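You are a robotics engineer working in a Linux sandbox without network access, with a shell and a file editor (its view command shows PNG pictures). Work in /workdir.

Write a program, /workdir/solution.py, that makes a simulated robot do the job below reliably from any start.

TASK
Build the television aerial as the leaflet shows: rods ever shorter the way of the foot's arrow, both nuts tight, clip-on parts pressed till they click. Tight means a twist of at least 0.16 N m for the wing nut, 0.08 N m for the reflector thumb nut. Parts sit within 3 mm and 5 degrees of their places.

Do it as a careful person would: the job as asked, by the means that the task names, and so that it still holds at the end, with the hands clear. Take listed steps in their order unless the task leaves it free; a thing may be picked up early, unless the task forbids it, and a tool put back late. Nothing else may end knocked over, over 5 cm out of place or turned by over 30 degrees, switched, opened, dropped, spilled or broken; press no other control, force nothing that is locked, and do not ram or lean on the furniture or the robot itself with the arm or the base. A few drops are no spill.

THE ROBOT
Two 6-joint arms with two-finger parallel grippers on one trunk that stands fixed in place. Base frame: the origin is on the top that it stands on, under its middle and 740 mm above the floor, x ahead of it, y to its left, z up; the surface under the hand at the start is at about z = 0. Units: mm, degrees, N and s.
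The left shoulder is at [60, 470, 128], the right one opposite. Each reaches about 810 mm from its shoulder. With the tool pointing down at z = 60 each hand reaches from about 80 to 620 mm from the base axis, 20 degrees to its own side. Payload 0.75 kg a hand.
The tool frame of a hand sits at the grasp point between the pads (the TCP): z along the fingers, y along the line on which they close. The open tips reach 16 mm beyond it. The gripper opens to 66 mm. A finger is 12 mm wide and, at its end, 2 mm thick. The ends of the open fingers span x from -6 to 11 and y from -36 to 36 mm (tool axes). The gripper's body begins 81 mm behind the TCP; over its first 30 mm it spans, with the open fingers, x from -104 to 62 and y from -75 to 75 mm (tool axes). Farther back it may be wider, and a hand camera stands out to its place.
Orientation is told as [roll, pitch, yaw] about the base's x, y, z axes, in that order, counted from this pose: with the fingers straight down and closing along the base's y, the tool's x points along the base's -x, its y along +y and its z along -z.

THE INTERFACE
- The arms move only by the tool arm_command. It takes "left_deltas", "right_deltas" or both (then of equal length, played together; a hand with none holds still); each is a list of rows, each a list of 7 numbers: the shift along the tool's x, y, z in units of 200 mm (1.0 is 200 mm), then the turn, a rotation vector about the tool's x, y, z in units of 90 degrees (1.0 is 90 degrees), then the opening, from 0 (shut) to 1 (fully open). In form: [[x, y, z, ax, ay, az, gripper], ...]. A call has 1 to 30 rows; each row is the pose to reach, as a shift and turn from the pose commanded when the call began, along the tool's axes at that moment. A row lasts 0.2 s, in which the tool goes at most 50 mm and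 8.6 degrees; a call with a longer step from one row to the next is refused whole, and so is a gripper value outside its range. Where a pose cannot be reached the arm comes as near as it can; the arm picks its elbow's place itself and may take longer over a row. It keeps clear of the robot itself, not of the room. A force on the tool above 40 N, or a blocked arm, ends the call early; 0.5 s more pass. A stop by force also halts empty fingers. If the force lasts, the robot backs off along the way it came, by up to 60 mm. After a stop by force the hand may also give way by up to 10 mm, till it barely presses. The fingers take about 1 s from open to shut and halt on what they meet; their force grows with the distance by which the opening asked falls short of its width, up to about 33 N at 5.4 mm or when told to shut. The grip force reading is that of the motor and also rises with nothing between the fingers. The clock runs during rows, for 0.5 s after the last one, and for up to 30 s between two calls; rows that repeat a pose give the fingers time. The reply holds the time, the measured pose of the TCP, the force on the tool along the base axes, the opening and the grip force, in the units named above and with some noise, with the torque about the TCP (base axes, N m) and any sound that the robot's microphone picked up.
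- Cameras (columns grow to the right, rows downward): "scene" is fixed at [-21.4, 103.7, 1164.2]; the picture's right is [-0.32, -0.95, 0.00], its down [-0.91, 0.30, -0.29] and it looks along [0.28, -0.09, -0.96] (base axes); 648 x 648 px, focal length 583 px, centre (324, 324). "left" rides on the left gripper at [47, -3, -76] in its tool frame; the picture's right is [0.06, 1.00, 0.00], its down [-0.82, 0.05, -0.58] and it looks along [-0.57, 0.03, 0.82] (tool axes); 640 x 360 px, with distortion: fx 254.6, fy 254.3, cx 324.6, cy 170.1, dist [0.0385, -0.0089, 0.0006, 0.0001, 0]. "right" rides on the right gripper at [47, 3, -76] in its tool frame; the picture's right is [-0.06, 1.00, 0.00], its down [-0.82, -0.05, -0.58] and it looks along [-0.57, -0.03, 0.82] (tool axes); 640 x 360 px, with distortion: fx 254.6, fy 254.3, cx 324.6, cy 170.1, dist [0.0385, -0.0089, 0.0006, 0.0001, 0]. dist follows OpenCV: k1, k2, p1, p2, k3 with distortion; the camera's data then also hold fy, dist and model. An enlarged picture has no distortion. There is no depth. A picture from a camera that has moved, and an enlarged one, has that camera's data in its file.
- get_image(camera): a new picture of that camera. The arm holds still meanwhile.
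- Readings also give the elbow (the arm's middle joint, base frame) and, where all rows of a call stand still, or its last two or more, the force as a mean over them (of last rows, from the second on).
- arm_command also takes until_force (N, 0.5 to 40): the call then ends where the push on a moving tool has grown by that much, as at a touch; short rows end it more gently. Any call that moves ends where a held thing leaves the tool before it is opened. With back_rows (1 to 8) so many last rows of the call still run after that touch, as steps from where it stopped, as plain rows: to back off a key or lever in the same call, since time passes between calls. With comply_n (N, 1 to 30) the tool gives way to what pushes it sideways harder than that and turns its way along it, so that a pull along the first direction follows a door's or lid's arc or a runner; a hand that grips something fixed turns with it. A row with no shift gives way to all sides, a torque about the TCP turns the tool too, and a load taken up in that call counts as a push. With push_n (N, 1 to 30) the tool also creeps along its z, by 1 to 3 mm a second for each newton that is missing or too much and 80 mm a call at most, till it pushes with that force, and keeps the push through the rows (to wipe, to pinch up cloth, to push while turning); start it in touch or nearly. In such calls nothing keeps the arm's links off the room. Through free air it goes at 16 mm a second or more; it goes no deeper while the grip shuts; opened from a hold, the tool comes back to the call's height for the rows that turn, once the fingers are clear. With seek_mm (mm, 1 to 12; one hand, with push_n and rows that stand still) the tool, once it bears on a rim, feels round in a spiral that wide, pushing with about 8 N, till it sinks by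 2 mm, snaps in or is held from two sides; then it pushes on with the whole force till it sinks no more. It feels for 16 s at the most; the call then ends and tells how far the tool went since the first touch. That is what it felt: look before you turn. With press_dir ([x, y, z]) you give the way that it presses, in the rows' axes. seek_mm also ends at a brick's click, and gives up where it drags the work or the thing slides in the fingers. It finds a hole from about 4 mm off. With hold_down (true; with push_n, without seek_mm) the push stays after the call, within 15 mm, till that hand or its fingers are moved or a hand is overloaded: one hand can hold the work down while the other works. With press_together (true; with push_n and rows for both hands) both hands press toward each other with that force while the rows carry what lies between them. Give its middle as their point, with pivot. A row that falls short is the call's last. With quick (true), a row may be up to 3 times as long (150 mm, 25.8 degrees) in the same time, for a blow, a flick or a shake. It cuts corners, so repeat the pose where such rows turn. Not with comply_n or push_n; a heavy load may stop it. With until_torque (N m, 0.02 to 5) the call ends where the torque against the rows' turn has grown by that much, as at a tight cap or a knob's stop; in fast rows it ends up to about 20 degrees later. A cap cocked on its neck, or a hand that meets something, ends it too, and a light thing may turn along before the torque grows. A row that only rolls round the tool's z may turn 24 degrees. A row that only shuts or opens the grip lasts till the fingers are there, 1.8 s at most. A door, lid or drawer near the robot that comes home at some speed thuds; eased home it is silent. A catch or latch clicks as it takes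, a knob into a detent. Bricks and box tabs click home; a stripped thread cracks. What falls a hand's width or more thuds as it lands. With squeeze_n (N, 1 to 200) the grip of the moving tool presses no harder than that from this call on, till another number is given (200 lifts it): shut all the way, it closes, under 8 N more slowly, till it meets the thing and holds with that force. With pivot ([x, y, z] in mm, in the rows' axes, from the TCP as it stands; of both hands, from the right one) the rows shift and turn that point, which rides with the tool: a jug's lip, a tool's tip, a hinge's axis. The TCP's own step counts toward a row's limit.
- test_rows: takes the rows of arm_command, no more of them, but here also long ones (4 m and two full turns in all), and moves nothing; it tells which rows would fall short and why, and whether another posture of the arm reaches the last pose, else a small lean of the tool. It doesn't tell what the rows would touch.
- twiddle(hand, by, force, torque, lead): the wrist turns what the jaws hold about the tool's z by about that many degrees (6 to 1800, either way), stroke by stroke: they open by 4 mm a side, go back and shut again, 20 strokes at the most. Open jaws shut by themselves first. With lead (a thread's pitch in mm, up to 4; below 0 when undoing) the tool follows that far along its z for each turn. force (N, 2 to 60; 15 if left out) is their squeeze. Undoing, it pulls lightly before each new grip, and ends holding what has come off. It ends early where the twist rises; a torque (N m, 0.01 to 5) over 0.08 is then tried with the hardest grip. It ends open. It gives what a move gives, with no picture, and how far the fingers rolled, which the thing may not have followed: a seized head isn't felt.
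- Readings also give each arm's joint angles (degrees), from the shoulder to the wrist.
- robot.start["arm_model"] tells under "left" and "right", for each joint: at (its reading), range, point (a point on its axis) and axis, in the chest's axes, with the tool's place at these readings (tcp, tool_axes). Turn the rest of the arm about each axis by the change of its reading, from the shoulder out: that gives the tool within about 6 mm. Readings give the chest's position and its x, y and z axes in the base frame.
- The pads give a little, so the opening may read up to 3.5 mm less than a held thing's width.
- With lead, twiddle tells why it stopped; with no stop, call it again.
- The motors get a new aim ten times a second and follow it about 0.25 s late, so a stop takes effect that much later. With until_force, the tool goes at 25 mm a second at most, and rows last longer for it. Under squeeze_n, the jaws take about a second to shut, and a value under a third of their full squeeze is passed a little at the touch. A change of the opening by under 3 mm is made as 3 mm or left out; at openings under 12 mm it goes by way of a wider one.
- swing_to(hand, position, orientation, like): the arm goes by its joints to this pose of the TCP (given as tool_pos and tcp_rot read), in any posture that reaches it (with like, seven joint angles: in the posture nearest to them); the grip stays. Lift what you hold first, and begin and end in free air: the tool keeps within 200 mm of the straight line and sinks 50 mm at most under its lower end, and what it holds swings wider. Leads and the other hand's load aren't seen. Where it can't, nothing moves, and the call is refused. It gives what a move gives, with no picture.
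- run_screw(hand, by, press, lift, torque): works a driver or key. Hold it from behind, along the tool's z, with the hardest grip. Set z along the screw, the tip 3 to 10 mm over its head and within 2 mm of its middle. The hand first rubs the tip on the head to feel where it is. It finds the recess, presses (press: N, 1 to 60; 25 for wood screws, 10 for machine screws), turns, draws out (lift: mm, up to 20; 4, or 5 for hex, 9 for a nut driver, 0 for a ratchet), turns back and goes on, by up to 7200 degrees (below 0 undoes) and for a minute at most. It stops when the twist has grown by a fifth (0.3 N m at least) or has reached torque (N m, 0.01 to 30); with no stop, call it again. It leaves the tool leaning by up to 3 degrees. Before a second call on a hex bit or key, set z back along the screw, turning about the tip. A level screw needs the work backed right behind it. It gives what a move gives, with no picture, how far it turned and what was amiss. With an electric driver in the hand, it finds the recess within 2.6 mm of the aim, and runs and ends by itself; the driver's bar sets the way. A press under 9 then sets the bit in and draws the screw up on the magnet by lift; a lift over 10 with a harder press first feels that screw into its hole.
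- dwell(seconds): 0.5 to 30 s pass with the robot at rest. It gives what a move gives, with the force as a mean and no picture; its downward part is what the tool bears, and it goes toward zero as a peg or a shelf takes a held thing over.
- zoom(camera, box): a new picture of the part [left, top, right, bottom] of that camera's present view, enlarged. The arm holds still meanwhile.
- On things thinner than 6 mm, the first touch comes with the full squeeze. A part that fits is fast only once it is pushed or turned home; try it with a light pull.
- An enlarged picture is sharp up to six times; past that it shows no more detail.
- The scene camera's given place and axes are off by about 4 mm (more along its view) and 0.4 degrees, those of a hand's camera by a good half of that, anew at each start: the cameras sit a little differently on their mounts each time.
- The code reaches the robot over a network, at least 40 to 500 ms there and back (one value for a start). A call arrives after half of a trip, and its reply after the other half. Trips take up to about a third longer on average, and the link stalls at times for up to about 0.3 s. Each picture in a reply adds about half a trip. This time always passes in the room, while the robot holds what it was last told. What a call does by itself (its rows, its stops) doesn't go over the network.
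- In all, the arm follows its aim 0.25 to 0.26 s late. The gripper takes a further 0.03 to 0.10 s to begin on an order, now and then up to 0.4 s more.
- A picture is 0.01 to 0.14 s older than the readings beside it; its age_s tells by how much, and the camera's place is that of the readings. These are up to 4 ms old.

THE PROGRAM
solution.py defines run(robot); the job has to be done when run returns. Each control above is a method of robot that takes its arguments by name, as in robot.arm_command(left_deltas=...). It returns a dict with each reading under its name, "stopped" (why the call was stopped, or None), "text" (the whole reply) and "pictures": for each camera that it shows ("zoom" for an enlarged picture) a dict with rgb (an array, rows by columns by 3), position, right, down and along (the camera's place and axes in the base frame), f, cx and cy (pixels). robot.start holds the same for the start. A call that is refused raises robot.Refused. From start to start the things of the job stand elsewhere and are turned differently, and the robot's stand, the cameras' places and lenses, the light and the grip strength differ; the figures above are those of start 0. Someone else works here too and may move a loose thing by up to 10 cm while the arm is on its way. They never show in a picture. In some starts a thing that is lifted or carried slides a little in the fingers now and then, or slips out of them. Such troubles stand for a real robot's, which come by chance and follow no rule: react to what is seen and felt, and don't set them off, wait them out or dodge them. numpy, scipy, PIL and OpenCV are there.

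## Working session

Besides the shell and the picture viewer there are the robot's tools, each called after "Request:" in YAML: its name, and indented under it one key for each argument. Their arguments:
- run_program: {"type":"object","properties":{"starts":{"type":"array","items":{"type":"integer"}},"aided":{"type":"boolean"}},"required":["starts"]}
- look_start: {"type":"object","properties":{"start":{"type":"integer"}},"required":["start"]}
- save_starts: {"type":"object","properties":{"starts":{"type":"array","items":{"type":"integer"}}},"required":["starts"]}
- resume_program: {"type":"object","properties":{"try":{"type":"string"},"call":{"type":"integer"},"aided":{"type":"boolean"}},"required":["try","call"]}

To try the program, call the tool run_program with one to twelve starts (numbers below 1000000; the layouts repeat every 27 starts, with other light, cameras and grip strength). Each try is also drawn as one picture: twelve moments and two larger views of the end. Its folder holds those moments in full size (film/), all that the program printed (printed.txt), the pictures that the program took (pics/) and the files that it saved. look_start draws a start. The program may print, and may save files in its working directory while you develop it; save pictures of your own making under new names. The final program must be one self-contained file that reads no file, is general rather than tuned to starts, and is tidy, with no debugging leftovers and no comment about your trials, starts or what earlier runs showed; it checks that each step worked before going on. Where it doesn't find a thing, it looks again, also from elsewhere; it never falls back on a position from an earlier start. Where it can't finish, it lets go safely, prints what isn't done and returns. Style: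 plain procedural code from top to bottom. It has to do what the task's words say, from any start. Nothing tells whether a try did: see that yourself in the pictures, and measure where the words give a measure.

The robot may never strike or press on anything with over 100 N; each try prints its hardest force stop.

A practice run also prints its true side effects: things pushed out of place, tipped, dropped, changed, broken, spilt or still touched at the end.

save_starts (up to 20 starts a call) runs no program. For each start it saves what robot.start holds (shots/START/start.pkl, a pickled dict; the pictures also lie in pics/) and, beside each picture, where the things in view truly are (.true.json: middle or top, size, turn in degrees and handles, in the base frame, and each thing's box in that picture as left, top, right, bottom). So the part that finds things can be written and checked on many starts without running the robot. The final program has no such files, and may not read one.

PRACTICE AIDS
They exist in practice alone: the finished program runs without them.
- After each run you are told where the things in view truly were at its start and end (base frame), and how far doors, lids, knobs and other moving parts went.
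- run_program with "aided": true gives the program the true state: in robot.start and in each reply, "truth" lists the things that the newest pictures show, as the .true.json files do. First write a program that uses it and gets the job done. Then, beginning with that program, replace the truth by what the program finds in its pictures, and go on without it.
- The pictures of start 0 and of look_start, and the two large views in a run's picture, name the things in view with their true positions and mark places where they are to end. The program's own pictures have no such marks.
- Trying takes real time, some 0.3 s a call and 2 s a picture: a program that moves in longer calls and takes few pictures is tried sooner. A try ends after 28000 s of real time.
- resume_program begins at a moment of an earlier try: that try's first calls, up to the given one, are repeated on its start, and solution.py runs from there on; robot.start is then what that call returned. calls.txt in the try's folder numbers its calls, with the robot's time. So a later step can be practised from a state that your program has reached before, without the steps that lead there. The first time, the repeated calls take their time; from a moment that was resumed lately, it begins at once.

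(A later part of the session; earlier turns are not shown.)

```bash
cd /workdir && cat src/70_find.py src/75_survey.py
```

```text
# ---------------------------------------------------------------- finding things whose place is not known
# A colour is a range of log(red / green), log(blue / green) and log brightness, in the light that makes the mat MAT.

MAT = np.array([-0.33, -0.14, 0.0], np.float32)
COLOURS = {"metal": ((-0.15, 0.05), (-0.12, 0.05), (-0.25, 2)), "grey": ((-0.08, 0.02), (-0.04, 0.04), (-0.15, 0.9)),
           "white": ((-0.08, 0.05), (-0.1, 0.03), (0.2, 2)), "black": ((-0.12, 0.05), (-0.06, 0.06), (-3, -0.35)),
           "dark": ((-0.1, 0.05), (-0.05, 0.08), (-3, -0.1)), "red": ((0.6, 2), (-0.25, 0.05), (-0.8, 0.4)),
           "orange": ((0.35, 0.8), (-1.1, -0.45), (-0.5, 0.5)), "yellow": ((0, 0.2), (-2, -0.8), (-0.35, 0.7)),
           "green": ((-1.1, -0.5), (-0.8, -0.35), (-0.7, 0.3)), "blue": ((-0.7, -0.25), (0.38, 0.9), (-0.7, 0.3)),
           "brass": ((-0.05, 0.3), (-1.1, -0.58), (-0.8, 0.3)), "board": ((-0.5, -0.3), (-0.55, -0.32), (-0.8, -0.2)),
           "mat": ((-0.4, -0.26), (-0.18, -0.1), (-0.35, 0.3)), "wood": ((0.05, 0.25), (-0.42, -0.22), (-0.5, 0.4)),
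           "mixed": ((-0.5, 0.7), (-1, 0.1), (-2, 0.3))}
LABELS = {colour: i + 1 for i, colour in enumerate(COLOURS)}
LIGHT = {}   # camera -> how it shows the mat

UPRIGHT, UPTURNED, ON_SIDE, ON_END = np.eye(3), rot(EX, 180), rot(EX, 90), rot(EY, 90)
# For each part, in the order of the search: the colour and the point to look for, and the ways in which it may lie,
# each with the turn about the vertical after which it looks the same again.
LOOKS = {"foot": ("black", (0, 0, 30), [(rot(EZ, yaw), 90) for yaw in (0, 90, 180, 270)]),
         "dipole": ("black", (0, 0, 12), [(UPRIGHT, 180), (UPTURNED, 180), (ON_END, 360)]),
         "reflector": ("black", (-15, 0, 0), [(UPRIGHT, 360), (ON_END.T, 360), (rot(EY, 115), 360)]),
         "lid": ("grey", (0, 0, 0), [(UPRIGHT, 180), (UPTURNED, 180)]),
         "boom": ("metal", (0, 0, -7.5), [(UPRIGHT, 180)]),
         "mast": ("metal", (0, 0, 50), [(ON_SIDE, 360), (UPRIGHT, 180), (rot(EY, 77), 360)]),
         **{colour: (colour, (0, 0, 2), [(UPRIGHT, 180), (ON_END, 360), (rot(EY, 120), 360), (UPTURNED, 180)]) for colour in RODS},
         "balun": ("board", (0, 0, 2), [(UPRIGHT, 180), (rot(EX, 120), 360), (rot(EY, 116), 360)]),
         "clamp": ("metal", (0, 0, 0), [(UPRIGHT, 180), (UPTURNED, 180), (ON_SIDE, 360), (ON_END, 360)]),
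         "wing nut": ("metal", (0, 0, 7), [(ON_SIDE, 360), (UPRIGHT, 180), (UPTURNED, 180), (rot(EX, 124), 360)]),
         "thumb nut": ("brass", (0, 0, 8), [(UPRIGHT, 1), (UPTURNED, 1), (ON_SIDE, 360)]),
         "cap": ("red", (0, 0, 8), [(UPRIGHT, 1), (UPTURNED, 1), (ON_SIDE, 360)])}
PLATES = ("mat", "dark", "wood")   # colours of faces on which things may lie


def tints(image):
    red, green, blue = np.moveaxis(np.log(image + 12), -1, 0)
    return np.stack([red - green, blue - green, np.log(image.mean(-1) + 12)], -1)


def likeness(tint, colour):
    low, high = np.array(COLOURS[colour], np.float32).T
    beyond = np.maximum(np.maximum(low - tint, tint - high), 0) / np.array([0.07, 0.07, 0.18], np.float32)
    return 1 / (1 + np.sum(beyond * beyond, -1)) ** 1.5


def paint(view, bodies, skip=()):
    """A picture of the bodies in which each pixel holds the label of its colour."""
    canvas, back = np.zeros(view["size"][::-1], np.uint8), inv(view["camera"]["T"])
    for body in bodies:
        for solid in sorted(body["shape"]["solids"], key=lambda s: -s["size"]):
            corners = apply(back @ body["T"], solid["corners"])
            if corners[:, 2].max() > 20 and solid["colour"] not in skip:
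                corners[:, 2] = np.maximum(corners[:, 2], 5)
                hull = cv2.convexHull(np.int32(16 * np.clip(project(view, corners), -2e4, 2e4)))
                cv2.fillConvexPoly(canvas, hull, LABELS[solid["colour"]], shift=4)
    return canvas


def light_of(view):
    """How the view shows the mat; where too little of it is in sight, as that camera last did."""
    name, tint = view["camera"].get("hand", "scene"), tints(view["image"][::5, ::5])
    if "board" in WORLD:
        mat = paint(view, [*WORLD.values(), *blind(view)])[::5, ::5] == LABELS["mat"]
        if mat.sum() > 400:
            LIGHT[name] = np.median(tint[mat], 0)
    green = tint[..., 0] + tint[..., 1]
    return LIGHT.get(name, np.median(tint[green <= np.percentile(green, 20)], 0))


def free_pixels(level, known):
    return level["clear"] & (cv2.dilate(paint(level, known, PLATES), np.ones((3, 3))) == 0)


def level_view(view, low, high, scale, known=()):
    """The view as from the same eye looking straight down, of the bench from low to high at scale pixels a mm."""
    eye, down = view["camera"]["T"][:3, 3], UPTURNED
    out = {"camera": {"T": pose(eye, down)}, "f": scale * (eye[2] - 12), "faint": view["faint"], "scale": scale,
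           "centre": scale * np.array([eye[0] - low[0], high[1] - eye[1]]),
           "size": np.int32(scale * np.subtract(high, low)[:2])}
    lenses = [np.array([[v["f"], 0, v["centre"][0]], [0, v["f"], v["centre"][1]], [0, 0, 1]]) for v in (view, out)]
    warp, size = lenses[1] @ down.T @ view["camera"]["T"][:3, :3] @ np.linalg.inv(lenses[0]), out["size"].tolist()
    if "light" not in view:
        view["light"] = light_of(view)
        view["clear"] = cv2.erode(np.uint8((paint(view, blind(view)) == 0) & view["image"].any(2)), np.ones((9, 9)))
    out["image"] = cv2.warpPerspective(view["image"], warp, size, borderMode=cv2.BORDER_REPLICATE)
    out["clear"] = cv2.warpPerspective(view["clear"], warp, size) > 0
    out["free"] = free_pixels(out, known)
    out["tint"] = tints(out["image"]) - view["light"] + MAT
    coarse = cv2.resize(np.uint8(np.clip(128 + 80 * out["tint"], 0, 255)), None, fx=0.33 / scale, fy=0.33 / scale)
    ground = (np.float32(cv2.resize(cv2.medianBlur(coarse, 27), size)) - 128) / 80
    out["odd"] = np.minimum(np.linalg.norm((out["tint"] - ground) * np.float32([5, 5, 3]), axis=2), 1)
    return out


def support_height(points):
    """The height of the bench, a board or the foot's plate under each of the points."""
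    height = np.zeros(len(points))
    for name in ("board", "tray", "foot"):
        if name in WORLD:
            plate = WORLD[name]["shape"]["solids"][0]["corners"].max(0)
            inside = np.all(np.abs(apply(inv(WORLD[name]["T"]), points)[:, :2]) < plate[:2], 1)
            height[inside] = WORLD[name]["T"][2, 3] + plate[2]
    return height


def laid_down(T, shape, eye):
    """The pose moved along the line of sight till the shape rests on what is under it."""
    points = apply(T, shape["probes"])
    ray = eye - apply(T, shape["centre"])
    ground = support_height(points)
    rise = np.max(ground - points[:, 2]) if np.mean(ground > ground.min()) > 0.25 else ground.min() - points[:, 2].min()
    return shifted(T, ray / ray[2] * rise)


def slide(level, shape, T, reach, near=None):
    """Slides the shape over the level view by up to reach mm; gives the best score and pose.

    With near (a pixel), only what lies round that counts."""
    body, reach = body_at(T, shape), int(reach * level["scale"])
    if ("maps", id(shape)) not in level:
        wanted = {solid["colour"] for solid in shape["solids"]}
        colours = [np.where(level["free"], likeness(level["tint"], c), np.float32(0.25)) if c in wanted else None for c in COLOURS]
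        level["maps", id(shape)] = np.where(level["free"], edge_maps(level, 1), np.float32(0.25)), colours
    edges, colours = level["maps", id(shape)]
    _, pixels, normals, _ = outline(level, body, most=150 if near is None else 500, border=-reach)
    labels = paint(dict(level, f=level["f"] / 2, centre=level["centre"] / 2, size=level["size"] // 2), [body])
    inside = cv2.findNonZero(labels)
    inside = np.zeros((0, 2), int) if inside is None else inside.reshape(-1, 2)
    if near is not None:
        keep = np.flatnonzero(np.linalg.norm(pixels - near, axis=1) < 36 * level["scale"])
        pixels, normals = pixels[keep[::1 + len(keep) // 70]], normals[keep[::1 + len(keep) // 70]]
        inside = inside[np.linalg.norm(2 * inside - near, axis=1) < 36 * level["scale"]]
    if len(pixels) < 8 or not len(inside):
        return 0, T
    found = labels[inside[:, 1], inside[:, 0]]
    groups = [inside[found == label] for label in np.unique(found)]
    inside = np.vstack([g[np.linspace(0, len(g) - 1, 6 + 30 * len(g) // len(inside)).astype(int)] for g in groups])
    scores = (0.6 * slide_scores(edges, directions(normals), pixels, reach, level["size"])
              + 0.4 * slide_scores(colours, labels[inside[:, 1], inside[:, 0]] - 1, 2 * inside, reach, level["size"]))
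    v, u = np.unravel_index(np.argmax(scores), scores.shape)
    mm = (level["camera"]["T"][2, 3] - middle(body)[2]) / level["f"]
    return scores[v, u], shifted(T, mm * np.array([u - reach, reach - v, 0]))


def best_slide(level, shape, poses, reach, near=None):
    return max((slide(level, shape, T, reach, near) for T in poses), key=lambda result: result[0])


def turns_about(T, point, angles):
    return [pose(point, rot(EZ, angle)) @ pose(-point) @ T for angle in angles]


def whole_boom(level, T):
    """From a pose that lies somewhere along the boom, the one that has both ends right."""
    for _ in range(2):
        T = best_slide(level, SHAPES["boom"], [T @ pose(EX * x) for x in range(-200, 201, 20)], 11)[1]
        score, T = best_slide(level, SHAPES["boom"], turns_about(T, T[:3, 3], np.arange(-3, 4) * 0.4), 4)
    return score, T


def guesses(view, name, spot, known, reach=10):
    """The likeliest poses, with scores, of the part whose marked point shows near this spot of the bench."""
    _, anchor, rests = LOOKS[name]
    shape, eye = SHAPES[name], view["camera"]["T"][:3, 3]
    large, half = shape["radius"] > 40, (2 if name == "boom" else 1.2) * shape["radius"] + reach + 35
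    level = level_view(view, spot - half, spot + half, 1.0 if large else 1.5, known)
    near, found = project(level, apply(inv(level["camera"]["T"]), spot)) if large else None, []
    for rest, period in rests:
        starts = turns_about(pose(spot - rest @ anchor, rest), spot, range(0, period, 15))
        tries = [slide(level, shape, laid_down(T, shape, eye), reach, near) for T in starts]
        scores = np.array([score for score, _ in tries])
        peaks = np.flatnonzero((scores >= np.roll(scores, 1)) & (scores >= np.roll(scores, -1)) & (scores > 0.36))
        for score, T in (tries[i] for i in peaks[np.argsort(-scores[peaks])][:2]):
            for step in (4, 1.3) if large else (5,):
                score, T = best_slide(level, shape, turns_about(T, apply(T, anchor), np.arange(-2, 3) * step), 5)
            found.append((score, T))
    if name == "boom" and found:
        return [whole_boom(level, max(found, key=lambda f: f[0])[1])]
    if name == "mast":
        found = [best_slide(level, shape, [T @ pose(EZ * z) for z in (-30, -15, 0, 15, 30)], 8) if T[2, 2] < 0.5 else (score, T)
                 for score, T in found + [(0, T @ pose(EZ * 100, UPTURNED)) for _, T in found]]
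    return found


def seeds(level, name, count):
    """The spots of the bench that stand out most in the colour and size of the part, and by how much."""
    colour, scale = LOOKS[name][0], level["scale"]
    size = np.linalg.norm(np.ptp(np.vstack([s["corners"] for s in SHAPES[name]["solids"] if s["colour"] == colour]), axis=0))
    like = cv2.GaussianBlur(likeness(level["tint"], colour) * level["odd"] * level["free"], (0, 0), 2 * scale)
    _, patches, boxes, centres = cv2.connectedComponentsWithStats(np.uint8(like > 0.25))
    fitting = np.exp(-0.4 * np.abs(np.log(np.hypot(boxes[:, 2], boxes[:, 3]) / (scale * size)))) * (np.arange(len(boxes)) > 0)
    strength = cv2.GaussianBlur(like, (0, 0), 4.5 * scale) * np.float32(fitting)[patches]
    rows, columns = np.nonzero(patches)
    strength[rows, columns] *= 1 - 0.3 * np.tanh(np.hypot(*((columns, rows) - centres[patches[rows, columns]].T)) / (scale * size))
    strength[paint(level, [WORLD[n] for n in ("tray", "foot") if n in WORLD and n != name]) > 0] *= 0.4
    out = []
    while len(out) < count and strength.max() > 0.05:
        v, u = np.unravel_index(np.argmax(strength), strength.shape)
        out.append((strength[v, u], level["camera"]["T"][:3, 3] * [1, 1, 0] + [*((u, v) - level["centre"]) * [1, -1] / scale, 12]))
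        strength[patches == patches[v, u]] *= 0.6
        cv2.circle(strength, (int(u), int(v)), int(22 * scale), 0, -1)
    return out


def rest_tie(body):
    """A loose part lies on what is under it, about as flat as it does now; at a board's edge that is less sure."""
    up, points = np.abs(body["T"][2, :3]), apply(body["T"], body["shape"]["probes"])
    edge = np.ptp(support_height(points + 4 * np.sign(points - middle(body)))) > 1
    return tie(None, body, 6 - (2 if edge else 5) * up ** 8, 12 if edge else 4 + 6 * up)


def best_views(views, body, known):
    """The views, one a camera and three at most, that show the body best."""
    if len(views) == 1:
        return views
    worth, chosen = [], {}
    for view in views:
        local = apply(inv(view["camera"]["T"]), middle(body))
        off = np.abs(project(view, local) - view["size"] / 2) - view["size"] / 2
        near = local[2] > 20 and off.max() * local[2] < body["shape"]["radius"] * view["f"]
        points = apply(body["T"], body["shape"]["probes"][::1 + len(body["shape"]["probes"]) // 40])
        pixels = project(view, apply(inv(view["camera"]["T"]), points))
        inside = points[np.all((pixels > 0) & (pixels < view["size"]), 1) & near]
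        shown = in_sight(view["camera"]["T"][:3, 3], inside, [*known, *blind(view)]).sum() if len(inside) else 0
        worth.append(shown / len(points) * min(view["f"] / np.linalg.norm(local), 3))
    for i in np.argsort(worth)[::-1]:
        if worth[i] > 0.5 * max(worth):
            chosen.setdefault(id(views[i]["camera"]), views[i])
    return list(chosen.values())[:3]


def best_twin(views, body, known):
    """The boom either way round, on any face and slid along itself: the pose whose ends, pegs and stud the views bear out."""
    shape, slides, options = body["shape"], np.arange(-30, 30.1, 0.5), []
    for yaw, roll in itertools.product((0, 180), (0, 90, 180, 270)):
        T, evidence = body["T"] @ pose(-7.5 * EZ, rot(EZ, yaw) @ rot(EX, roll)) @ pose(7.5 * EZ), np.zeros(len(slides))
        for view in views:
            index, _, normals, _ = outline(view, body_at(T, shape), known, 4000, border=-40)
            across = np.abs(shape["along"][index, 0]) < 0.7
            pixels = project(view, apply(inv(view["camera"]["T"]) @ T, shape["points"][index[across]] + slides[:, None, None] * EX))
            sides = [np.clip(np.round(pixels + s * normals[across]), 0, view["size"] - 1).astype(int) for s in (-1.5, 1.5)]
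            a, b = (view["image"][side[..., 1], side[..., 0]] for side in sides)
            contrast = np.linalg.norm(a - b, axis=2) / (1.5 * (a + b).mean(2) + 90)
            strength = contrast ** 2 / (contrast ** 2 + (2 * view["faint"]) ** 2)
            evidence += (strength * np.all((pixels > 2) & (pixels < view["size"] - 3), 2)).sum(1)
        options.append((evidence.max() - np.median(evidence), T @ pose(slides[np.argmax(evidence)] * EX)))
    return max(options, key=lambda option: option[0])[1]


def colour_score(view, name, body, known):
    """How well the colours in and round the body's outline agree with it, and which share of it is in sight."""
    low = middle(body) - 1.3 * body["shape"]["radius"] - 35
    level = level_view(view, low, 2 * middle(body) - low, 1.0 if body["shape"]["radius"] > 40 else 1.5, known)
    labels, own = paint(level, [body]), LOOKS[name][0]
    likes = {colour: likeness(level["tint"][where], colour) for colour, label in LABELS.items()
             if (where := (labels == label) & level["free"]).any()}
    if own not in likes:
        return 0.0, 0.0
    ring = (cv2.dilate(labels, np.ones((11, 11))) > 0) & (cv2.dilate(labels, np.ones((5, 5))) == 0) & level["free"]
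    spill = np.sum(likeness(level["tint"][ring], own) * level["odd"][ring]) / (1 + ring.sum())
    return (likes[own].mean() + np.concatenate([*likes.values()]).mean()) / 2 - spill, level["free"][labels > 0].mean()


def wrong_end(view, body):
    """Whether the end of the cap that faces the camera is the other one, as told by the dark of its bore."""
    T = inv(view["camera"]["T"]) @ body["T"]
    facing = unit(T[:3, 3]) @ T[:3, 2]
    rings = [apply(T, circle((0, 0, 0 if facing > 0 else 17), EZ, diameter, 12)) for diameter in (5, 13)]
    pixels = [np.clip(project(view, ring), 0, view["size"] - 1).astype(int) for ring in rings]
    inner, outer = (view["image"][at[:, 1], at[:, 0]].mean() for at in pixels)
    return abs(facing) > 0.5 and (inner < 0.85 * outer) != (facing > 0)


def judge(views, name, T, known):
    """The part fitted to the views from this pose on, with how well its edges and colours agree with them."""
    body, eye = body_at(T, SHAPES[name], edges=0.0, colour=0.0, shown=0.0, seen=0), views[0]["camera"]["T"][:3, 3]
    body["T"] = laid_down(T, body["shape"], eye)
    views = best_views(views, body, known)
    if not views:
        return body
    fit(views, [body], [body], [rest_tie(body)], known, search=5 * (len(views) > 1), rounds=(9, 6))
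    if name == "boom":
        body["T"] = best_twin(views, body, known)
    _, matches = fit(views, [body], [body], [rest_tie(body)], known, rounds=(4, 3), most=1500)
    if len(views) == 1:
        body["T"] = laid_down(body["T"], body["shape"], eye)
    if body["seen"] > 25:
        colours, shares = np.array([colour_score(view, name, body, known) for view in views]).T
        body.update(edges=np.concatenate([m["weight"] for m in matches]).mean(), shown=shares.max(),
                    colour=np.average(colours, weights=shares + 1e-6))
        body["edges"] -= 0.15 * (name == "cap" and wrong_end(views[0], body))
    return body


def recognise(views, name, spots, known, reach=10, also=()):
    """The best fit of the part near any of the spots, each of which goes with a view; or None."""
    found = sorted((g for view, spot in spots for g in guesses(view, name, spot, known, reach)), key=lambda g: -g[0])
    poses = [*also] + [T for score, T in found[:6] if score > max(0.4, found[0][0] - 0.15)]
    bodies = [judge(views, name, T, known) for T in poses]
    for body in bodies:
        rivals = max(b["seen"] for b in bodies if np.linalg.norm(middle(b) - middle(body)) < 20 + 0.5 * b["shape"]["radius"])
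        body["score"] = body["edges"] + 0.5 * body["colour"]
        body["rank"] = body["score"] + 0.2 * body["shown"] - 0.6 * (body["edges"] - 0.3) * (1 - body["seen"] / max(rivals, 1))
    return max(bodies, key=lambda body: body["rank"], default=None)


def find_fixtures(view):
    """Finds the kit's board, the tray of leads and the leaflet, and corrects the fixed camera's pose by the board."""
    level = level_view(view, (-150, -1150), (850, 900), 0.4)
    score, T = best_slide(level, SHAPES["board"], [pose((340, 0, 0), rot(EZ, yaw)) for yaw in range(-100, -79, 2)], 330)
    board = WORLD["board"] = body_at(T, SHAPES["board"])
    fit([view], [board], [board, SCENE], [tie(None, SCENE, 5, 0.5), tie(None, board, (9, 9, 0.01), (0.01, 0.01, 2))],
        rounds=(14, 8, 4), most=600)
    if board["matched"] < 0.4:
        raise Trouble("the kit's board is not in sight")
    del view["light"]
    whole = dict(make_view(SCENE["picture"], SCENE), blind=RIG["arms at start"])
    level = level_view(whole, (-150, -1150), (1250, 900), 0.4)
    for name, places in (("tray", [(580, 0, 0)]), ("leaflet", [(x, 185, 0) for x in range(-160, 161, 40)])):
        T = best_slide(level, SHAPES[name], [board["T"] @ pose(place) for place in places], 30)[1]
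        body = WORLD[name] = body_at(T, SHAPES[name])
        fit([view, whole], [body], [body], [tie(None, body, (20, 20, 0.01), (0.01, 0.01, 3))], search=15)


# ---------------------------------------------------------------- the survey: what lies where, and how the arms truly stand

REJECTED = []   # (name, place) of what looked like a part from afar, but was none


def look_for(views, names):
    """Searches the views for the parts; those found go into the world. A view tells the "area" that it shows."""
    levels = [(view, level_view(view, *view["area"], 1.0 if view["camera"] is SCENE else 0.7)) for view in views if "area" in view]
    for name in names:
        known, spots, chosen = [body for other, body in WORLD.items() if other != name], [], []
        for view, level in levels:
            spots += [(strength, view, spot) for strength, spot in seeds(dict(level, free=free_pixels(level, known)), name, 4)]
        for _, view, spot in sorted(spots, key=lambda s: -s[0]):
            if (sum(np.linalg.norm(spot - other) < 20 for _, other in chosen) < 2
                    and not any(name == other and np.linalg.norm((spot - place)[:2]) < 25 for other, place in REJECTED)):
                chosen.append((view, spot))
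        for batch in (chosen[:2], chosen[2:4], chosen[4:8]):
            body = recognise(views, name, batch, known)
            if body and body["shown"] > 0.45 and body["score"] > max(0.86, WORLD.get(name, {}).get("score", 0)):
                WORLD[name] = body
                if body["score"] > 1.05:
                    break
    if "foot" in names and "foot" in WORLD:
        T = WORLD["foot"]["T"]
        WORLD["foot"]["T"] = pose([*T[:2, 3], 8], frame(T[:3, 3], T[:3, 1], EZ)[:3, :3])


def missing():
    return [name for name in LOOKS if name not in WORLD]


def register(view, degrees):
    """Finds the pose of a hand's camera, which may be off by so many degrees, from the known things."""
    camera, bodies, results = view["camera"], standing(), []
    start = camera["T"]
    for roll in range(-degrees, degrees + 1, 2):
        camera["T"] = start @ pose(R=rot(EZ, roll))
        outlines = [outline(view, body, bodies, 60) for body in bodies]
        pixels, normals = (np.vstack([o[k] for o in outlines]) for k in (1, 2))
        if len(pixels) < 30:
            continue
        right, down = np.degrees(best_shift(view, pixels, normals, (0.03 + 0.024 * degrees) * view["f"]) / (1.15 * view["f"]))
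        camera["T"] = camera["T"] @ pose(R=rot(EY, -right) @ rot(EX, down))
        fit([view], bodies, [camera], [tie(None, camera, 2 + 2 * degrees, 1 + degrees / 2)], rounds=(14, 10, 6, 3), most=80)
        results.append((sum(b["matched"] * b["seen"] for b in bodies) / (30 + sum(b["seen"] for b in bodies)), camera["T"]))
    share, camera["T"] = max(results, key=lambda result: result[0], default=(0, start))
    return share > 0.45


def mount_from(view):
    """Where the camera sits on its hand, going by the fingertips in its view."""
    arm, camera = ARM[view["camera"]["hand"]], view["camera"]
    tool = {"T": camera["T"] @ inv(arm["mount"])}
    tips = finger_bodies(tool["T"], arm["width"], FINGERTIPS)
    ties = [tie(None, tool, 3, 0.3)] + [tie(tool, tip, (0.01, 0.05, 0.01), 0.01) for tip in tips]
    fit([dict(view, blind=())], tips, [tool] + tips, ties, rounds=(22, 12, 6, 3))
    return inv(tool["T"]) @ camera["T"]


def fit_model(hand):
    """Fits the arm's errors to the camera poses that have been measured."""
    arm = ARM[hand]
    qs = np.array([camera["q"] for camera in arm["samples"]])
    seen = np.array([inv(camera["T"]) for camera in arm["samples"]])
    slack = np.diag([0.7] * 3 + [np.radians(0.12)] * 3) ** 2
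    weights = np.array([np.linalg.inv(np.linalg.cholesky(camera["doubt"] + slack)) for camera in arm["samples"]])

    def misfit(scaled):
        errors = seen @ modelled_pose(hand, qs, scaled * MODEL_SPREAD) @ arm["mount"]
        errors = np.hstack([errors[:, :3, 3], Rotation.from_matrix(errors[:, :3, :3]).as_rotvec()])
        return np.r_[np.einsum("nij,nj->ni", weights, errors).ravel(), scaled]

    arm["model"] = least_squares(misfit, arm["model"] / MODEL_SPREAD, loss="soft_l1", f_scale=2.0).x * MODEL_SPREAD
    update_pose(hand)


def adjust_all(views):
    """Fits all cameras and all things to all the views at once, and the arms to the cameras."""
    cameras = list({id(view["camera"]): view["camera"] for view in views if view["camera"] is not SCENE}.values())
    bodies = standing()
    ties = [tie(None, camera, 8, 2) for camera in cameras] + [tie(None, SCENE, 5, 0.5)]
    for name, body in WORLD.items():
        flat = {"board": (0.01, 0.01), "tray": (3, 1), "leaflet": (5, 1), "foot": (3, 1)}.get(name)
        ties.append(tie(None, body, (flat[0], flat[0], 0.02), (0.02, 0.02, flat[1])) if flat else rest_tie(body))
    information, _ = fit(views, bodies, cameras + [SCENE] + bodies, ties, rounds=(7, 3), most=150)
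    doubts = np.linalg.inv(information)
    for i, camera in enumerate(cameras):
        camera["doubt"] = doubts[6 * i:6 * i + 6, 6 * i:6 * i + 6]
    for hand in {camera["hand"] for camera in cameras}:
        fit_model(hand)


def complete(views):
    """Brings all views into agreement, drops what they do not bear out and looks for what is missing."""
    adjust_all(views)
    for name in LOOKS:
        if name in WORLD and WORLD[name]["matched"] < 0.62:
            del WORLD[name]
    if missing():
        look_for(views, missing())
    adjust_all(views)


def learn_from(view):
    """Uses a hand's wide view to know the arm better. Tells whether it was of use."""
    camera = view["camera"]
    arm = ARM[camera["hand"]]
    if not (len(arm["samples"]) > 1 and register(view, 2) or register(view, 4 if len(arm["samples"]) > 2 else 8)):
        return False
    camera["doubt"] = np.diag([1.5] * 3 + [np.radians(0.3)] * 3) ** 2
    arm["samples"].append(camera)
    fit_model(camera["hand"])
    return True


def scan_aims(hand):
    """Spots spread over the hand's half of the bench, first those with most known things round them."""
    board, s = WORLD["board"]["T"][:3, 3], -SIDE[hand]
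    aims = [np.array([x, y, 10.0]) for x, y in ((board[0] + 25, board[1] + 70 * s), (board[0] + 50, board[1] + 300 * s),
                                                (board[0] + 40, board[1] + 430 * s), (190, 300 * s), (200, 60 * s))]
    return sorted(aims, key=lambda aim: -min(3, sum(np.linalg.norm(middle(b) - aim) < 170 for b in standing("board"))))


def survey():
    """Finds the things on the bench and calibrates both arms."""
    picture = RIG["robot"].start["pictures"]["scene"]
    SCENE.update(picture=picture, T=camera_pose(picture))
    for hand in HANDS:
        rest(hand)
    views = [dict(scene_view(), area=(BENCH.min(0), BENCH.max(0)))]
    find_fixtures(views[0])
    look_for(views, missing())
    for hand in HANDS:
        mounts = []
        for aim in scan_aims(hand):
            if go_and_look(hand, aim):
                camera = hand_camera(hand)
                wide, close = hand_view(camera), dict(hand_view(camera, aim, 260), area=(aim - 230, aim + 230))
                mounts.append(mount_from(close))
                ARM[hand]["mount"] = mounts[np.argmin([sum(gap(a, b)[0] for b in mounts) for a in mounts])]
                wide["blind"] = close["blind"] = blind_spots(camera)
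                if learn_from(wide):
                    views += [wide, close]
        rest(hand)
        if len(ARM[hand]["samples"]) < 3:
            raise Trouble(f"the {hand} camera does not see enough of the bench")
    complete(views)
```

```bash
cd /workdir && cat src/80_plan.py src/85_measure.py
```

```text
# ---------------------------------------------------------------- planning how a part is taken, turned and brought

FITTED = ["foot"]   # what has been built so far; each of its parts knows its "seat" on the one under it
LEANS = np.arange(0, 360, 10)
ALL_ROUND = [rot(EZ, angle) @ EX for angle in range(0, 180, 30)]
# A pinch: the point between the pads, the way they close, the width there, how far the tips reach past the point,
# and the most that the hand may lean when the part is fitted in this hold.
PINCHES = {"mast": [((0, 0, 60), EX, 20, 6, 60), ((0, 0, 45), EX, 20, 6, 60), ((0, 0, 60), EY, 20, 6, -1),
                    ((0, 0, 97), EY, 22, 4, 30)],
           "boom": [((0, 0, -4.5), EY, 15, 3.5, 30)] + [((x, 0, -7.5), EZ, 15, 4, 95) for x in (-75, 64)],
           "clamp": [((0, 0, -2), EY, 22, 3.5, 30), ((0, 0, -1), EX, 30, 3, -1)]
           + [((0, y, z), EX, 30, 2, -1) for y in (-9, 9) for z in (-4.5, 0)] + [((x, 0, -1), EY, 22, 2, -1) for x in (-9, 9)],
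           "wing nut": [((0, 0, 5.5), EY, 13.8, 3.5, 0), ((0, 0, 7), EY, 13.8, 1.5, -1)]
           + [((0, 0, 12.5), rot(EZ, roll) @ EX, 35.5, bite, -1) for roll in (-16, -8, 0, 8, 16) for bite in (3.3, 4.4, 5.5)]
           + [((0, 0, z), EX, 35.5, 1.5, -1) for z in (9, 12.5)],
           "reflector": [((-34, 0, 78), EX, 12, 8, 20), ((-34, 0, 63), EY, 14.6, 4, 60), ((-10, 0, -3), EY, 22, 4, 40)],
           "thumb nut": [((0, 0, z), axis, 16.1, bite, most) for axis in ALL_ROUND for z, bite, most in ((9.5, 3, 30), (7.5, 1.5, -1))],
           "dipole": [((0, 0, 17), EX, 38, 6, 30), ((0, 0, 19.5), EY, 44, 3, -1), ((0, 0, -6), EY, 21.9, 3, -1)],
           "balun": [((0, 0, z), axis, 9.4, bite, most) for axis in ALL_ROUND for z, bite, most in ((22, 4, 30), (18, 2.5, -1))],
           "lid": [((0, 0, z), axis, width, bite, most) for axis, width in ((EX, 43.1), (EY, 49.1))
                   for z, bite, most in ((-1, 3, 30), (0.5, 2, -1), (-4.5, 2, -1))],
           "cap": [((0, 0, z), axis, 16, bite, most) for axis in ALL_ROUND for z, bite, most in ((9.5, 4, 30), (7, 2.5, -1))],
           **{colour: [((0, 0, 8), EX, 14, 4, 20)] + [((x, 0, z), EY, 21.9, 2.5, -1) for x in (-5, 5) for z in (-5.5, -4.2, -2.5)]
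              for colour in RODS}}
# The ways in which a part may be put down, and by how many degrees it may be off them when it is let go.
RESTS = {"mast": ([ON_SIDE, ON_SIDE.T], 0), "boom": ([UPRIGHT], 0), "clamp": ([UPRIGHT, ON_SIDE, ON_SIDE.T], 10),
         "wing nut": ([UPRIGHT] + [ON_SIDE @ rot(EZ, roll) for roll in (-12, 12)], 20),
         "reflector": ([UPRIGHT], 0), "thumb nut": ([UPRIGHT, ON_SIDE], 10), "dipole": ([UPRIGHT, ON_END, ON_END.T], 0),
         "balun": ([UPRIGHT], 40), "lid": ([UPRIGHT, ON_SIDE, ON_END], 0), "cap": ([UPRIGHT, ON_SIDE], 20),
         **{colour: ([UPRIGHT, ON_END, ON_END.T], 10) for colour in RODS}}
HOLDS = {}                                # name -> all the ways to hold that part
SHUNNED = {name: [] for name in STEPS}    # name -> the holds that have been tried on it without getting it anywhere


def place_of(name, turn=0):
    parent, place = STEPS[name][:2]
    return (WORLD[parent]["T"] if parent in FITTED else place_of(parent)) @ pose(place, rot(EZ, turn))


def places_of(name):
    return [place_of(name, turn) for turn in range(0, 360, STEPS[name][2])]


def planned(name):
    return body_at(place_of(name), SHAPES[name])


def stand_off(tool):
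    """How far back along its fingers a hand begins and ends a grasp: less up on the aerial, where the arms are stretched."""
    return np.where(tool[..., 2, 3] > 120, 22.0, 45.0)


def drawn_back(tool, share=1.0):
    out = tool.copy()
    out[..., :3, 3] -= share * stand_off(tool)[..., None] * tool[..., :3, 2]
    return out


def holds_of(name):
    """Every pinch at every lean and either way round, for each hand; "T" is the tool's pose in the part's frame."""
    if name not in HOLDS:
        part, holds = [body_at(np.eye(4), SHAPES[name])], []
        for (point, axis, width, bite, most), sign, lean in itertools.product(PINCHES[name], (1, -1), LEANS):
            along = rot(axis, lean) @ (EY if axis[2] else -EZ)
            T = frame(point, sign * axis, along) @ pose(bite * EZ - PAD)
            clear = all(clearance(finger_bodies(T @ pose(-back * EZ), width + 5), part, 1) >= 1 for back in (0, 8, 20))
            tips = np.array([T @ (x, s * (width / 2 + 3), PAD[2] + 0.3, 1) for x in (-2, 9.3) for s in (1, -1)])
            holds.append({"T": T, "tips": tips, "width": width, "bite": bite,
                          "clear": clear and clearance([body_at(T, PALM)], part, 4) >= 4,
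                          "fits": -along[2] >= np.cos(np.radians(max(most, 0) + 1)) and most >= 0})
        HOLDS[name] = [dict(hold, hand=hand) for hand in HANDS for hold in holds]
    return HOLDS[name]


def reach_costs(name, poses, rise=20):
    """For each pose of the part and each hold, how awkward that is; infinite out of reach or too near the bench."""
    holds = holds_of(name)
    costs = np.full((len(poses), len(holds)), np.inf)
    for hand in HANDS:
        index = np.array([i for i, hold in enumerate(holds) if hold["clear"] and hold["hand"] == hand])
        tools = poses[:, None] @ np.array([holds[i]["T"] for i in index])
        rows, columns = np.nonzero(tools[..., 2, 2] < 0.1)
        tools = tools[rows, columns]
        room = joint_room(joints_for(hand, np.array([tools, drawn_back(tools), shifted(tools, rise * EZ)]))).min(0)
        palm = (tools[:, 2, :3] @ PALM["corners"].T).min(1) + tools[:, 2, 3]
        tips = (np.array([holds[i]["tips"] for i in index])[columns] @ poses[rows, :3].transpose(0, 2, 1)).reshape(-1, 3)
        tip = (tips[:, 2] - support_height(tips)).reshape(len(rows), -1).min(1) if len(rows) else 0
        cost = (1.2 * np.arccos(np.minimum(-tools[:, 2, 2], 1)) + 0.15 * np.maximum(12 - room, 0)
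                + 0.1 * np.maximum(25 - palm, 0) + 1.5 * np.abs(tools[:, 2, 1]))
        good = (room > 0.5) & (palm > 9) & (tip > 0.6)
        costs[rows[good], index[columns[good]]] = cost[good]
    return costs


def finger_room(name, T, hold, obstacles):
    """How far each finger can stand off the part at T while the hand comes and goes; None if it cannot."""
    hand, tool, part = hold["hand"], T @ hold["T"], [body_at(T, SHAPES[name])]
    if hand_fits(hand, tool, hold["width"], obstacles, 0.6, 5):
        for room in (6, 4, 2.5):
            width = hold["width"] + 2 * room
            if (all(hand_fits(hand, drawn_back(tool, share), width, obstacles, 0.6 + 4 * share, 5) for share in (0, 0.2, 0.4, 0.7, 1))
                    and clearance(finger_bodies(tool, width), part, 1) >= 1):
                return room
    return None


def way_out(name, T, hold, obstacles):
    """The shift that takes the held part from T into free air: straight up, or else up and back along the fingers."""
    hand, tool = hold["hand"], T @ hold["T"]
    under = [WORLD["board"], WORLD["tray"]] + [WORLD[n] for n in FITTED if clearance([body_at(T, SHAPES[name])], [WORLD[n]], 2) < 2]
    above = [body for body in obstacles if not any(body is other for other in under)]
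    for shift, things in ((40 * EZ, above), (22 * EZ - 35 * tool[:3, 2], obstacles), (6 * EZ - 50 * tool[:3, 2], obstacles)):
        end = shifted(tool, shift)
        load = [body_at(shifted(T, shift), SHAPES[name])]
        if (all(clearance([body_at(shifted(T, share * shift), SHAPES[name])], things, 0) > -0.7 for share in np.linspace(0.1, 0.9, 9))
                and clearance(load, obstacles + link_bodies(hand, joints_for(hand, end)), 4) >= 4
                and all(hand_fits(hand, shifted(tool, share * shift), hold["width"], obstacles, 3 * share, 5) for share in (0.3, 0.6, 1))):
            return shift
    return None


def stop_at(name, T, hold, obstacles, fitting=False):
    """How the hand takes or leaves the part at T in this hold, and what that adds to the cost; None if it cannot."""
    room = finger_room(name, T, hold, obstacles)
    out = room and (EZ if fitting else way_out(name, T, hold, obstacles))
    if out is None or not guard_allows(hold["hand"], T @ hold["T"], stand_off(T @ hold["T"])):
        return None
    return {"T": T, "hold": hold, "opening": hold["width"] + 2 * room, "out": out,
            "cost": {6: 0, 4: 0.3, 2.5: 1}[room] + 0.5 * (1 - unit(out)[2])}


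def awkwardness(name, obstacles):
    """The cost of the easiest way to take the part as it lies; infinite if there is none."""
    T, best = WORLD[name]["T"], np.inf
    costs = reach_costs(name, T[None])[0]
    for i in np.argsort(costs):
        if costs[i] < best - 0.1 and (stop := stop_at(name, T, holds_of(name)[i], obstacles)):
            best = min(best, costs[i] + stop["cost"])
    return best


def loose_near(body, reach, *but):
    """The loose parts within reach of the body, the nearest first."""
    gaps = {name: clearance([WORLD[name]], [body], reach) for name in STEPS if name in WORLD and name not in [*FITTED, *but]}
    return sorted((name for name in gaps if gaps[name] < reach), key=gaps.get)


def in_the_way(name, waiting):
    """The loose parts that had better go before this one is taken."""
    near, now = loose_near(WORLD[name], 70, name, *waiting), awkwardness(name, standing(name) + fixtures())
    enough = max(awkwardness(name, standing(name, *near) + fixtures()) + 1, 2) if near and now > 2 else now
    if now <= enough:
        return []
    for other in near[::-1]:
        fewer = [n for n in near if n != other]
        near = fewer if awkwardness(name, standing(name, *fewer) + fixtures()) <= enough else near
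    return sorted(near, key=lambda other: awkwardness(other, standing(other) + fixtures()))


def shut_in_by(name):
    """The later parts that would be hard to get at once this one is fitted."""
    others = []
    for other in loose_near(planned(name), 170, name):
        then = awkwardness(other, standing(name, other) + fixtures() + [planned(name)])
        if then > 1.5 and then > awkwardness(other, standing(other) + fixtures()) + 0.3:
            others.append(other)
    return others


def free_spots(name, avoided):
    """Spots of the bench with much room round them: some for both hands and some on each side."""
    grid = np.array([(x, y, 0.0) for x in range(110, 481, 15) for y in range(-510, 511, 15)])
    ring = 22 * np.array([rot(EZ, angle) @ EX for angle in range(0, 360, 45)])
    heights = support_height((grid[:, None] + ring).reshape(-1, 3)).reshape(len(grid), -1)
    grid[:, 2] = heights[:, 0]
    points = np.vstack([apply(b["T"], b["shape"]["probes"]) for b in standing(name) + robot_stands() + avoided])
    points = points[(points[:, 2] > 10) & (points[:, 2] < 250)]
    room = np.minimum(cKDTree(points[:, :2]).query(grid[:, :2])[0], 130) * (np.ptp(heights, axis=1) < 1)
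    reach = np.array([np.linalg.norm((grid - SHOULDER[hand])[:, :2], axis=1) for hand in HANDS])
    spots = []
    for worth in (room - np.maximum(reach.max(0) - 490, 0), *(room - 0.4 * np.abs(r - 380) for r in reach)):
        for _ in range(3):
            spots.append(grid[np.argmax(worth)])
            worth[np.linalg.norm(grid - spots[-1], axis=1) < 60] = -np.inf
    return spots


def bench_poses(name, avoided=()):
    """Poses in which the part can be put down on free spots; one way is that in which it lies now."""
    shape, rests, now, poses = SHAPES[name], RESTS[name][0], WORLD[name]["T"][:3, :3], []
    rests = rests + [now] * all(rest[2] @ now[2] < 0.97 for rest in rests)
    for spot, rest, yaw in itertools.product(free_spots(name, list(avoided)), rests, range(0, 360, 30)):
        R = rot(EZ, yaw) @ rest
        T = pose(spot - R @ (shape["centre"] if name != "reflector" else [-15, 0, 0]), R)
        T[2, 3] += spot[2] - lowest(body_at(T, shape))
        poses.append(T)
    return poses


def lies_free(name, T, obstacles):
    """Whether the part can be put down at T, clear of all else and on one level."""
    points = apply(T, SHAPES[name]["probes"])
    low = points[points[:, 2] < points[:, 2].min() + 12]
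    return (np.ptp(support_height(low)) < 1 and clearance([body_at(shifted(T, 2 * EZ), SHAPES[name])], obstacles, 1) >= 1
            and clearance([body_at(shifted(T, 12 * EZ), SHAPES[name])], obstacles, 10) >= 10)


def best_legs(costs, first_goal, slack):
    """The cheapest way from pose 0 to a goal, as legs (from pose, hold, to pose, hold that the hand stands as there)."""
    to_go = np.where(np.arange(len(costs)) >= first_goal, 0.0, np.inf)
    holds, rounds = np.arange(costs.shape[1]), []
    for _ in range(4):
        options = costs + to_go[:, None]
        options[0] = np.inf
        ends, value, stands = options.argmin(0), options.min(0), holds.copy()
        on_bench = options[:first_goal].argmin(0), options[:first_goal].min(0)
        for steps in range(-slack // 10, slack // 10 + 1):
            other = holds - holds % len(LEANS) + (holds + steps) % len(LEANS)
            better = on_bench[1][other] + 0.25 * steps ** 2 < value
            ends[better], stands[better] = on_bench[0][other][better], other[better]
            value[better] = on_bench[1][other][better] + 0.25 * steps ** 2
        totals = costs[:first_goal] + value
        to_go = np.r_[totals.min(1) + 3, to_go[first_goal:]]
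        rounds.append((totals.argmin(1), ends, stands))
    legs, at = [], 0
    while np.isfinite(to_go[0]) and at < first_goal:
        best, ends, stands = rounds.pop()
        legs.append((at, best[at], ends[best[at]], stands[best[at]]))
        at = legs[-1][2]
    return legs


def first_leg(name, goals, fitting):
    """The first leg of the best way to bring the part to one of the goals, by way of the bench if need be; or None."""
    holds, obstacles = holds_of(name), standing(name) + fixtures()
    for direct in (True, False):
        poses = np.array([WORLD[name]["T"], *([] if direct else bench_poses(name)), *goals])
        costs, first_goal, stops = reach_costs(name, poses), len(poses) - len(goals), {}
        np.add.at(costs[0], SHUNNED[name], 0.7)
        if fitting:
            costs[first_goal:] = np.where([hold["fits"] for hold in holds],
                                          2 * reach_costs(name, poses[first_goal:], STEPS[name][3] + 14), np.inf)
        while legs := best_legs(costs, first_goal, RESTS[name][1]):
            unchecked = [stop for leg in legs for stop in (leg[:2], leg[2:]) if stop not in stops]
            if not unchecked:
                return {"name": name, "index": legs[0][1], "from": stops[legs[0][:2]], "to": stops[legs[0][2:]], "last": len(legs) == 1}
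            for at, hold in dict.fromkeys(unchecked):
                at_place = fitting and at >= first_goal
                if at > 0 and not at_place and not lies_free(name, poses[at], obstacles):
                    costs[at] = np.inf
                    break
                stop = stops[at, hold] = stop_at(name, poses[at], holds[hold], obstacles, at_place)
                costs[at, hold] += stop["cost"] if stop else np.inf
    return None


def plan(name, fitting):
    """The first leg of the way to the part's place, or else to a spot well out of the way; or None."""
    if not fitting:
        return first_leg(name, bench_poses(name, [WORLD[name], *(planned(n) for n in STEPS if n not in FITTED)]), False)
    leg = first_leg(name, places_of(name), True)
    if leg is None and name == "boom" and "seat" not in WORLD[name]:
        # A boom on its side may have to be laid on the mast the wrong way round, to be taken from above there.
        return first_leg(name, [place_of(name, 180)], True)
    return leg


# ---------------------------------------------------------------- measuring from close by

def shows(view, body):
    local = apply(inv(view["camera"]["T"]), middle(body))
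    off = np.abs(project(view, local) - view["size"] / 2) - view["size"] / 2
    return local[2] < body["shape"]["radius"] or off.max() * local[2] < 1.3 * body["shape"]["radius"] * view["f"]


def observe(views, loose=None, search=0.0):
    """Corrects the hands' poses, their grips and the aerial's pose by the views, and that of one loose part."""
    cameras = {view["camera"]["hand"]: view["camera"] for view in views}
    bodies = [body for body in WORLD.values() if any(shows(view, body) for view in views)]
    held, nodes, ties, before = [arm["held"] for arm in ARM.values()], [], [], []
    for hand, camera in cameras.items():
        arm = ARM[hand]
        nodes.append(camera)
        ties.append(tie(None, camera, 1.5, 0.4, modelled_pose(hand, arm["q"], arm["model"]) @ arm["mount"]))
        if arm["held"]:
            pads = {"T": camera["T"] @ inv(arm["mount"]) @ pose(PAD)}
            nodes += [pads, WORLD[arm["held"]]]
            ties += [tie(camera, pads, (2, 0.5, 2), (2, 6, 2)), tie(pads, nodes[-1], 0.01, 0.01)]
    for name, body in WORLD.items():
        if name == loose:
            ties.append(tie(WORLD[STEPS[name][0]], body, 3, (4, 4, 15), body["seat"]) if name in FITTED else resting_tie(name))
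        elif name == "foot":
            ties.append(tie(None, body, (1.5, 1.5, 0.02), (0.02, 0.02, 1)))
        elif name in FITTED:
            ties.append(tie(WORLD[STEPS[name][0]], body, 0.3, 1.0 if name == "mast" else 0.6, body["seat"]))
        elif name not in held and any(body is b for b in bodies):
            ties.append(tie(None, body, 0.8, min(2, 50 / body["shape"]["radius"])))
            before.append((body, body["T"]))
        else:
            continue
        nodes.append(body)
    fit(views, bodies, nodes, ties, WORLD.values(), search, rounds=(12, 7, 4, 3), most=500)
    for body, T in before:
        body["T"] = T
    for hand, camera in cameras.items():
        arm = ARM[hand]
        tool = camera["T"] @ inv(arm["mount"])
        arm["trim"] = tool @ inv(modelled_pose(hand, arm["q"], arm["model"]))
        if arm["held"]:
            arm["grip"] = inv(tool) @ WORLD[arm["held"]]["T"]
        update_pose(hand)


def resting_tie(name):
    """A part that lies nearly flat on one level lies quite flat there."""
    body = WORLD[name]
    T, upward = body["T"], np.argmax(np.abs(body["T"][2, :3]))
    axis, points = T[:3, upward] * np.sign(T[2, upward]), apply(T, body["shape"]["probes"])
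    ground = support_height(points[points[:, 2] < points[:, 2].min() + 9])
    if name == "mast" or axis[2] < np.cos(np.radians(8 if body["shape"]["radius"] < 60 else 2)) or np.ptp(ground) > 1:
        return rest_tie(body)
    flat = pose(middle(body), rot(np.cross(axis, EZ), np.degrees(np.arccos(min(axis[2], 1))))) @ pose(-middle(body)) @ T
    rise = ground[0] - lowest(body_at(flat, body["shape"]))
    up = np.arange(3) == upward
    return tie(None, body, np.where(up, 0.4, 6), np.where(up, 10, 0.5), shifted(flat, rise * EZ)) if abs(rise) < 3 else rest_tie(body)


def part_views(camera, body):
    """Enlarged views that cover the part, and last a wide one."""
    shape = body["shape"]
    length = shape["high"] - shape["low"]
    count = int(length.max() / 110) + 1
    steps = (np.arange(count) - (count - 1) / 2)[:, None] * np.eye(3)[np.argmax(length)] * length.max() / count
    size = np.linalg.norm(length) + 25 if count == 1 else 130
    aims = [aim for aim in apply(body["T"], shape["centre"] + steps) if unit(apply(inv(camera["T"]), aim))[2] > 0.62]
    return [hand_view(camera, aim, size) for aim in aims] + [hand_view(camera, middle(body), max(260, 2.3 * shape["radius"]))]


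def like_before(name, T, before):
    """Of the poses in which the part looks as at T, the nearest to the one before; a round one has its x axis level."""
    turn = 180 if name == "wing nut" else STEPS[name][2] if name in STEPS else 360
    if name in ROUND:
        x = np.cross(T[:3, 2], EZ) if abs(T[2, 2]) < 0.9 else before[:3, 0]
        T = frame(T[:3, 3], np.cross(T[:3, 2], x), T[:3, 2])
    return min((T @ pose(R=rot(EZ, angle)) for angle in range(0, 360, max(turn, 180))), key=lambda twin: gap(twin, before)[1])


def face(name):
    """Brings a free hand's camera to where it sees a loose part well. Gives that hand, or None."""
    body = WORLD[name]
    aim, far = middle(body), 170 + 0.45 * body["shape"]["radius"]
    points = apply(body["T"], body["shape"]["probes"][::1 + len(body["shape"]["probes"]) // 50])
    for distances, elevations, margin in (((far, far + 50), (65, 50), 30), ((far - 35, far + 20, far + 110), (85, 68, 50, 35), 14)):
        for hand in sorted(HANDS, key=lambda hand: np.linalg.norm(aim - SHOULDER[hand])):
            if go_and_look(hand, aim, distances, elevations, points, margin):
                return hand
    return None


def inspect(name):
    """Looks from close by at where a loose part is thought to lie. Tells whether it may be there."""
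    body, known, hand = WORLD[name], standing(name), face(name)
    if hand is None:
        return True
    aim, before, views = middle(body), body["T"], part_views(hand_camera(hand), body)
    whole = views[0] if len(views) == 2 else views[-1]
    observe(views, name, search=4)
    if name == "boom":
        body["T"] = best_twin(views[:-1], body, known)
        observe(views, name)
    if body["shape"]["radius"] < 60 or body["matched"] < 0.8:
        found = recognise([whole], name, [(whole, apply(before, LOOKS[name][1]))], known, also=[before, body["T"]])
        if found["score"] < 0.9 and body["matched"] < 0.8:
            del WORLD[name]
            look_for([dict(views[-1], area=(aim - 170, aim + 170))], [name])
            return False
        if found["score"] >= 0.9:
            body["T"] = found["T"]
            observe(views, name)
    body["T"] = like_before(name, body["T"], before)
    return True


def search(name):
    """Looks for a part all over the bench: with the fixed camera, and then with the hands'."""
    for hand in HANDS:
        rest(hand)
    look_for([dict(scene_view(), area=(BENCH.min(0), BENCH.max(0)))], [name])
    aims = [np.array([x, y, 10.0]) for x in (60, 230, 400) for y in range(-680, 600, 170)]
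    while aims and name not in WORLD:
        aim = aims.pop(0)
        hand = "left" if aim[1] > 0 else "right"
        if go_and_look(hand, aim, (250, 320), (75, 55)):
            look_for([dict(hand_view(hand_camera(hand), aim, 260), area=(aim - 200, aim + 200))], [name])


def follow_aerial(view):
    """Finds what has been built again, as one rigid thing that may have been pushed along the bench."""
    parts, foot, results = [WORLD[name] for name in FITTED], WORLD["foot"], []
    before = foot["T"]
    for yaw, search in ((0, 0), (0, 30), (-5, 30), (5, 30), (-10, 30), (10, 30)):
        foot["T"] = before @ pose(R=rot(EZ, yaw))
        for name in FITTED[1:]:
            WORLD[name]["T"] = WORLD[STEPS[name][0]]["T"] @ WORLD[name]["seat"]
        ties = [tie(None, foot, (30, 30, 0.02), (0.02, 0.02, 8))] + [tie(foot, part, 0.05, 0.05) for part in parts[1:]]
        fit([view], parts, parts if search else [], ties, WORLD.values(), search, rounds=(9, 6, 3) if search else (3,))
        share = sum(part["matched"] * part["seen"] for part in parts) / (1 + sum(part["seen"] for part in parts))
        results.append((share - 0.1 * bool(search), [part["T"] for part in parts]))
    for part, T in zip(parts, max(results, key=lambda result: result[0])[1]):
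        part["T"] = T


def take_stock():
    """Checks with the fixed camera that all things lie as they are thought to, and looks for those that do not."""
    for hand in HANDS:
        rest(hand)
    view, doubtful = dict(scene_view(), area=(BENCH.min(0), BENCH.max(0))), {}
    follow_aerial(view)
    for name in [name for name in STEPS if name in WORLD and "seat" not in WORLD[name]]:
        body = judge([view], name, WORLD[name]["T"], standing(name))
        if body["shown"] > 0.6 and body["edges"] + 0.5 * body["colour"] < 0.75:
            doubtful[name] = WORLD.pop(name)
    look_for([view], missing())
    WORLD.update({**doubtful, **WORLD})


def locate(name):
    """Makes sure of how a loose part lies now, unless it has just been measured on the aerial."""
    if "seat" in WORLD.get(name, ()):
        return
    for _ in range(8):
        if name not in WORLD:
            search(name)
        if name not in WORLD:
            break
        place = middle(WORLD[name])
        if inspect(name):
            return
        REJECTED.append((name, place))
    raise Trouble(f"the {name} is not to be found")


def station(hand, aim, subjects, coming=()):
    """Takes the free hand to where its camera sees the subjects round the aim well, and from aside of the other one."""
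    obstacles = [*WORLD.values(), *fixtures(), *arm_bodies(OTHER[hand]), *coming]
    screens = [*WORLD.values(), *arm_bodies(OTHER[hand])]
    other = unit((ARM[OTHER[hand]]["T"] @ ARM[OTHER[hand]]["mount"])[:3, 3] * [1, 1, 0] - aim * [1, 1, 0])
    groups = [apply(body["T"], body["shape"]["probes"]) for body in subjects]
    groups = [points[np.argsort(np.linalg.norm(points - aim, axis=1))[:90:2]] for points in groups]
    worth, ranked = {}, []
    for order, T in enumerate(viewpoints(hand, aim, (180, 230, 290), (15, 28, 42))):
        eye = (T @ ARM[hand]["mount"])[:3, 3]
        key = tuple(np.round(eye))
        if key not in worth:
            seen = min(in_sight(eye, points, screens).mean() for points in groups)
            aside = 1 - (unit((eye - aim) * [1, 1, 0]) @ other) ** 2
            worth[key] = (0.05 + seen) * (0.4 + aside) * (1.4 - unit(eye - aim)[2]) / (100 + np.linalg.norm(eye - aim))
        ranked.append((worth[key] / (1 + order / 1000), T))
    ranked.sort(key=lambda entry: -entry[0])
    travel_to_any(hand, (T for _, T in ranked if hand_fits(hand, T, FULL_WIDTH, obstacles, 25, 25)))


def close_views(aim):
    return [hand_view(camera, aim, size) for camera in map(hand_camera, HANDS) for size in (60, 210)]
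```

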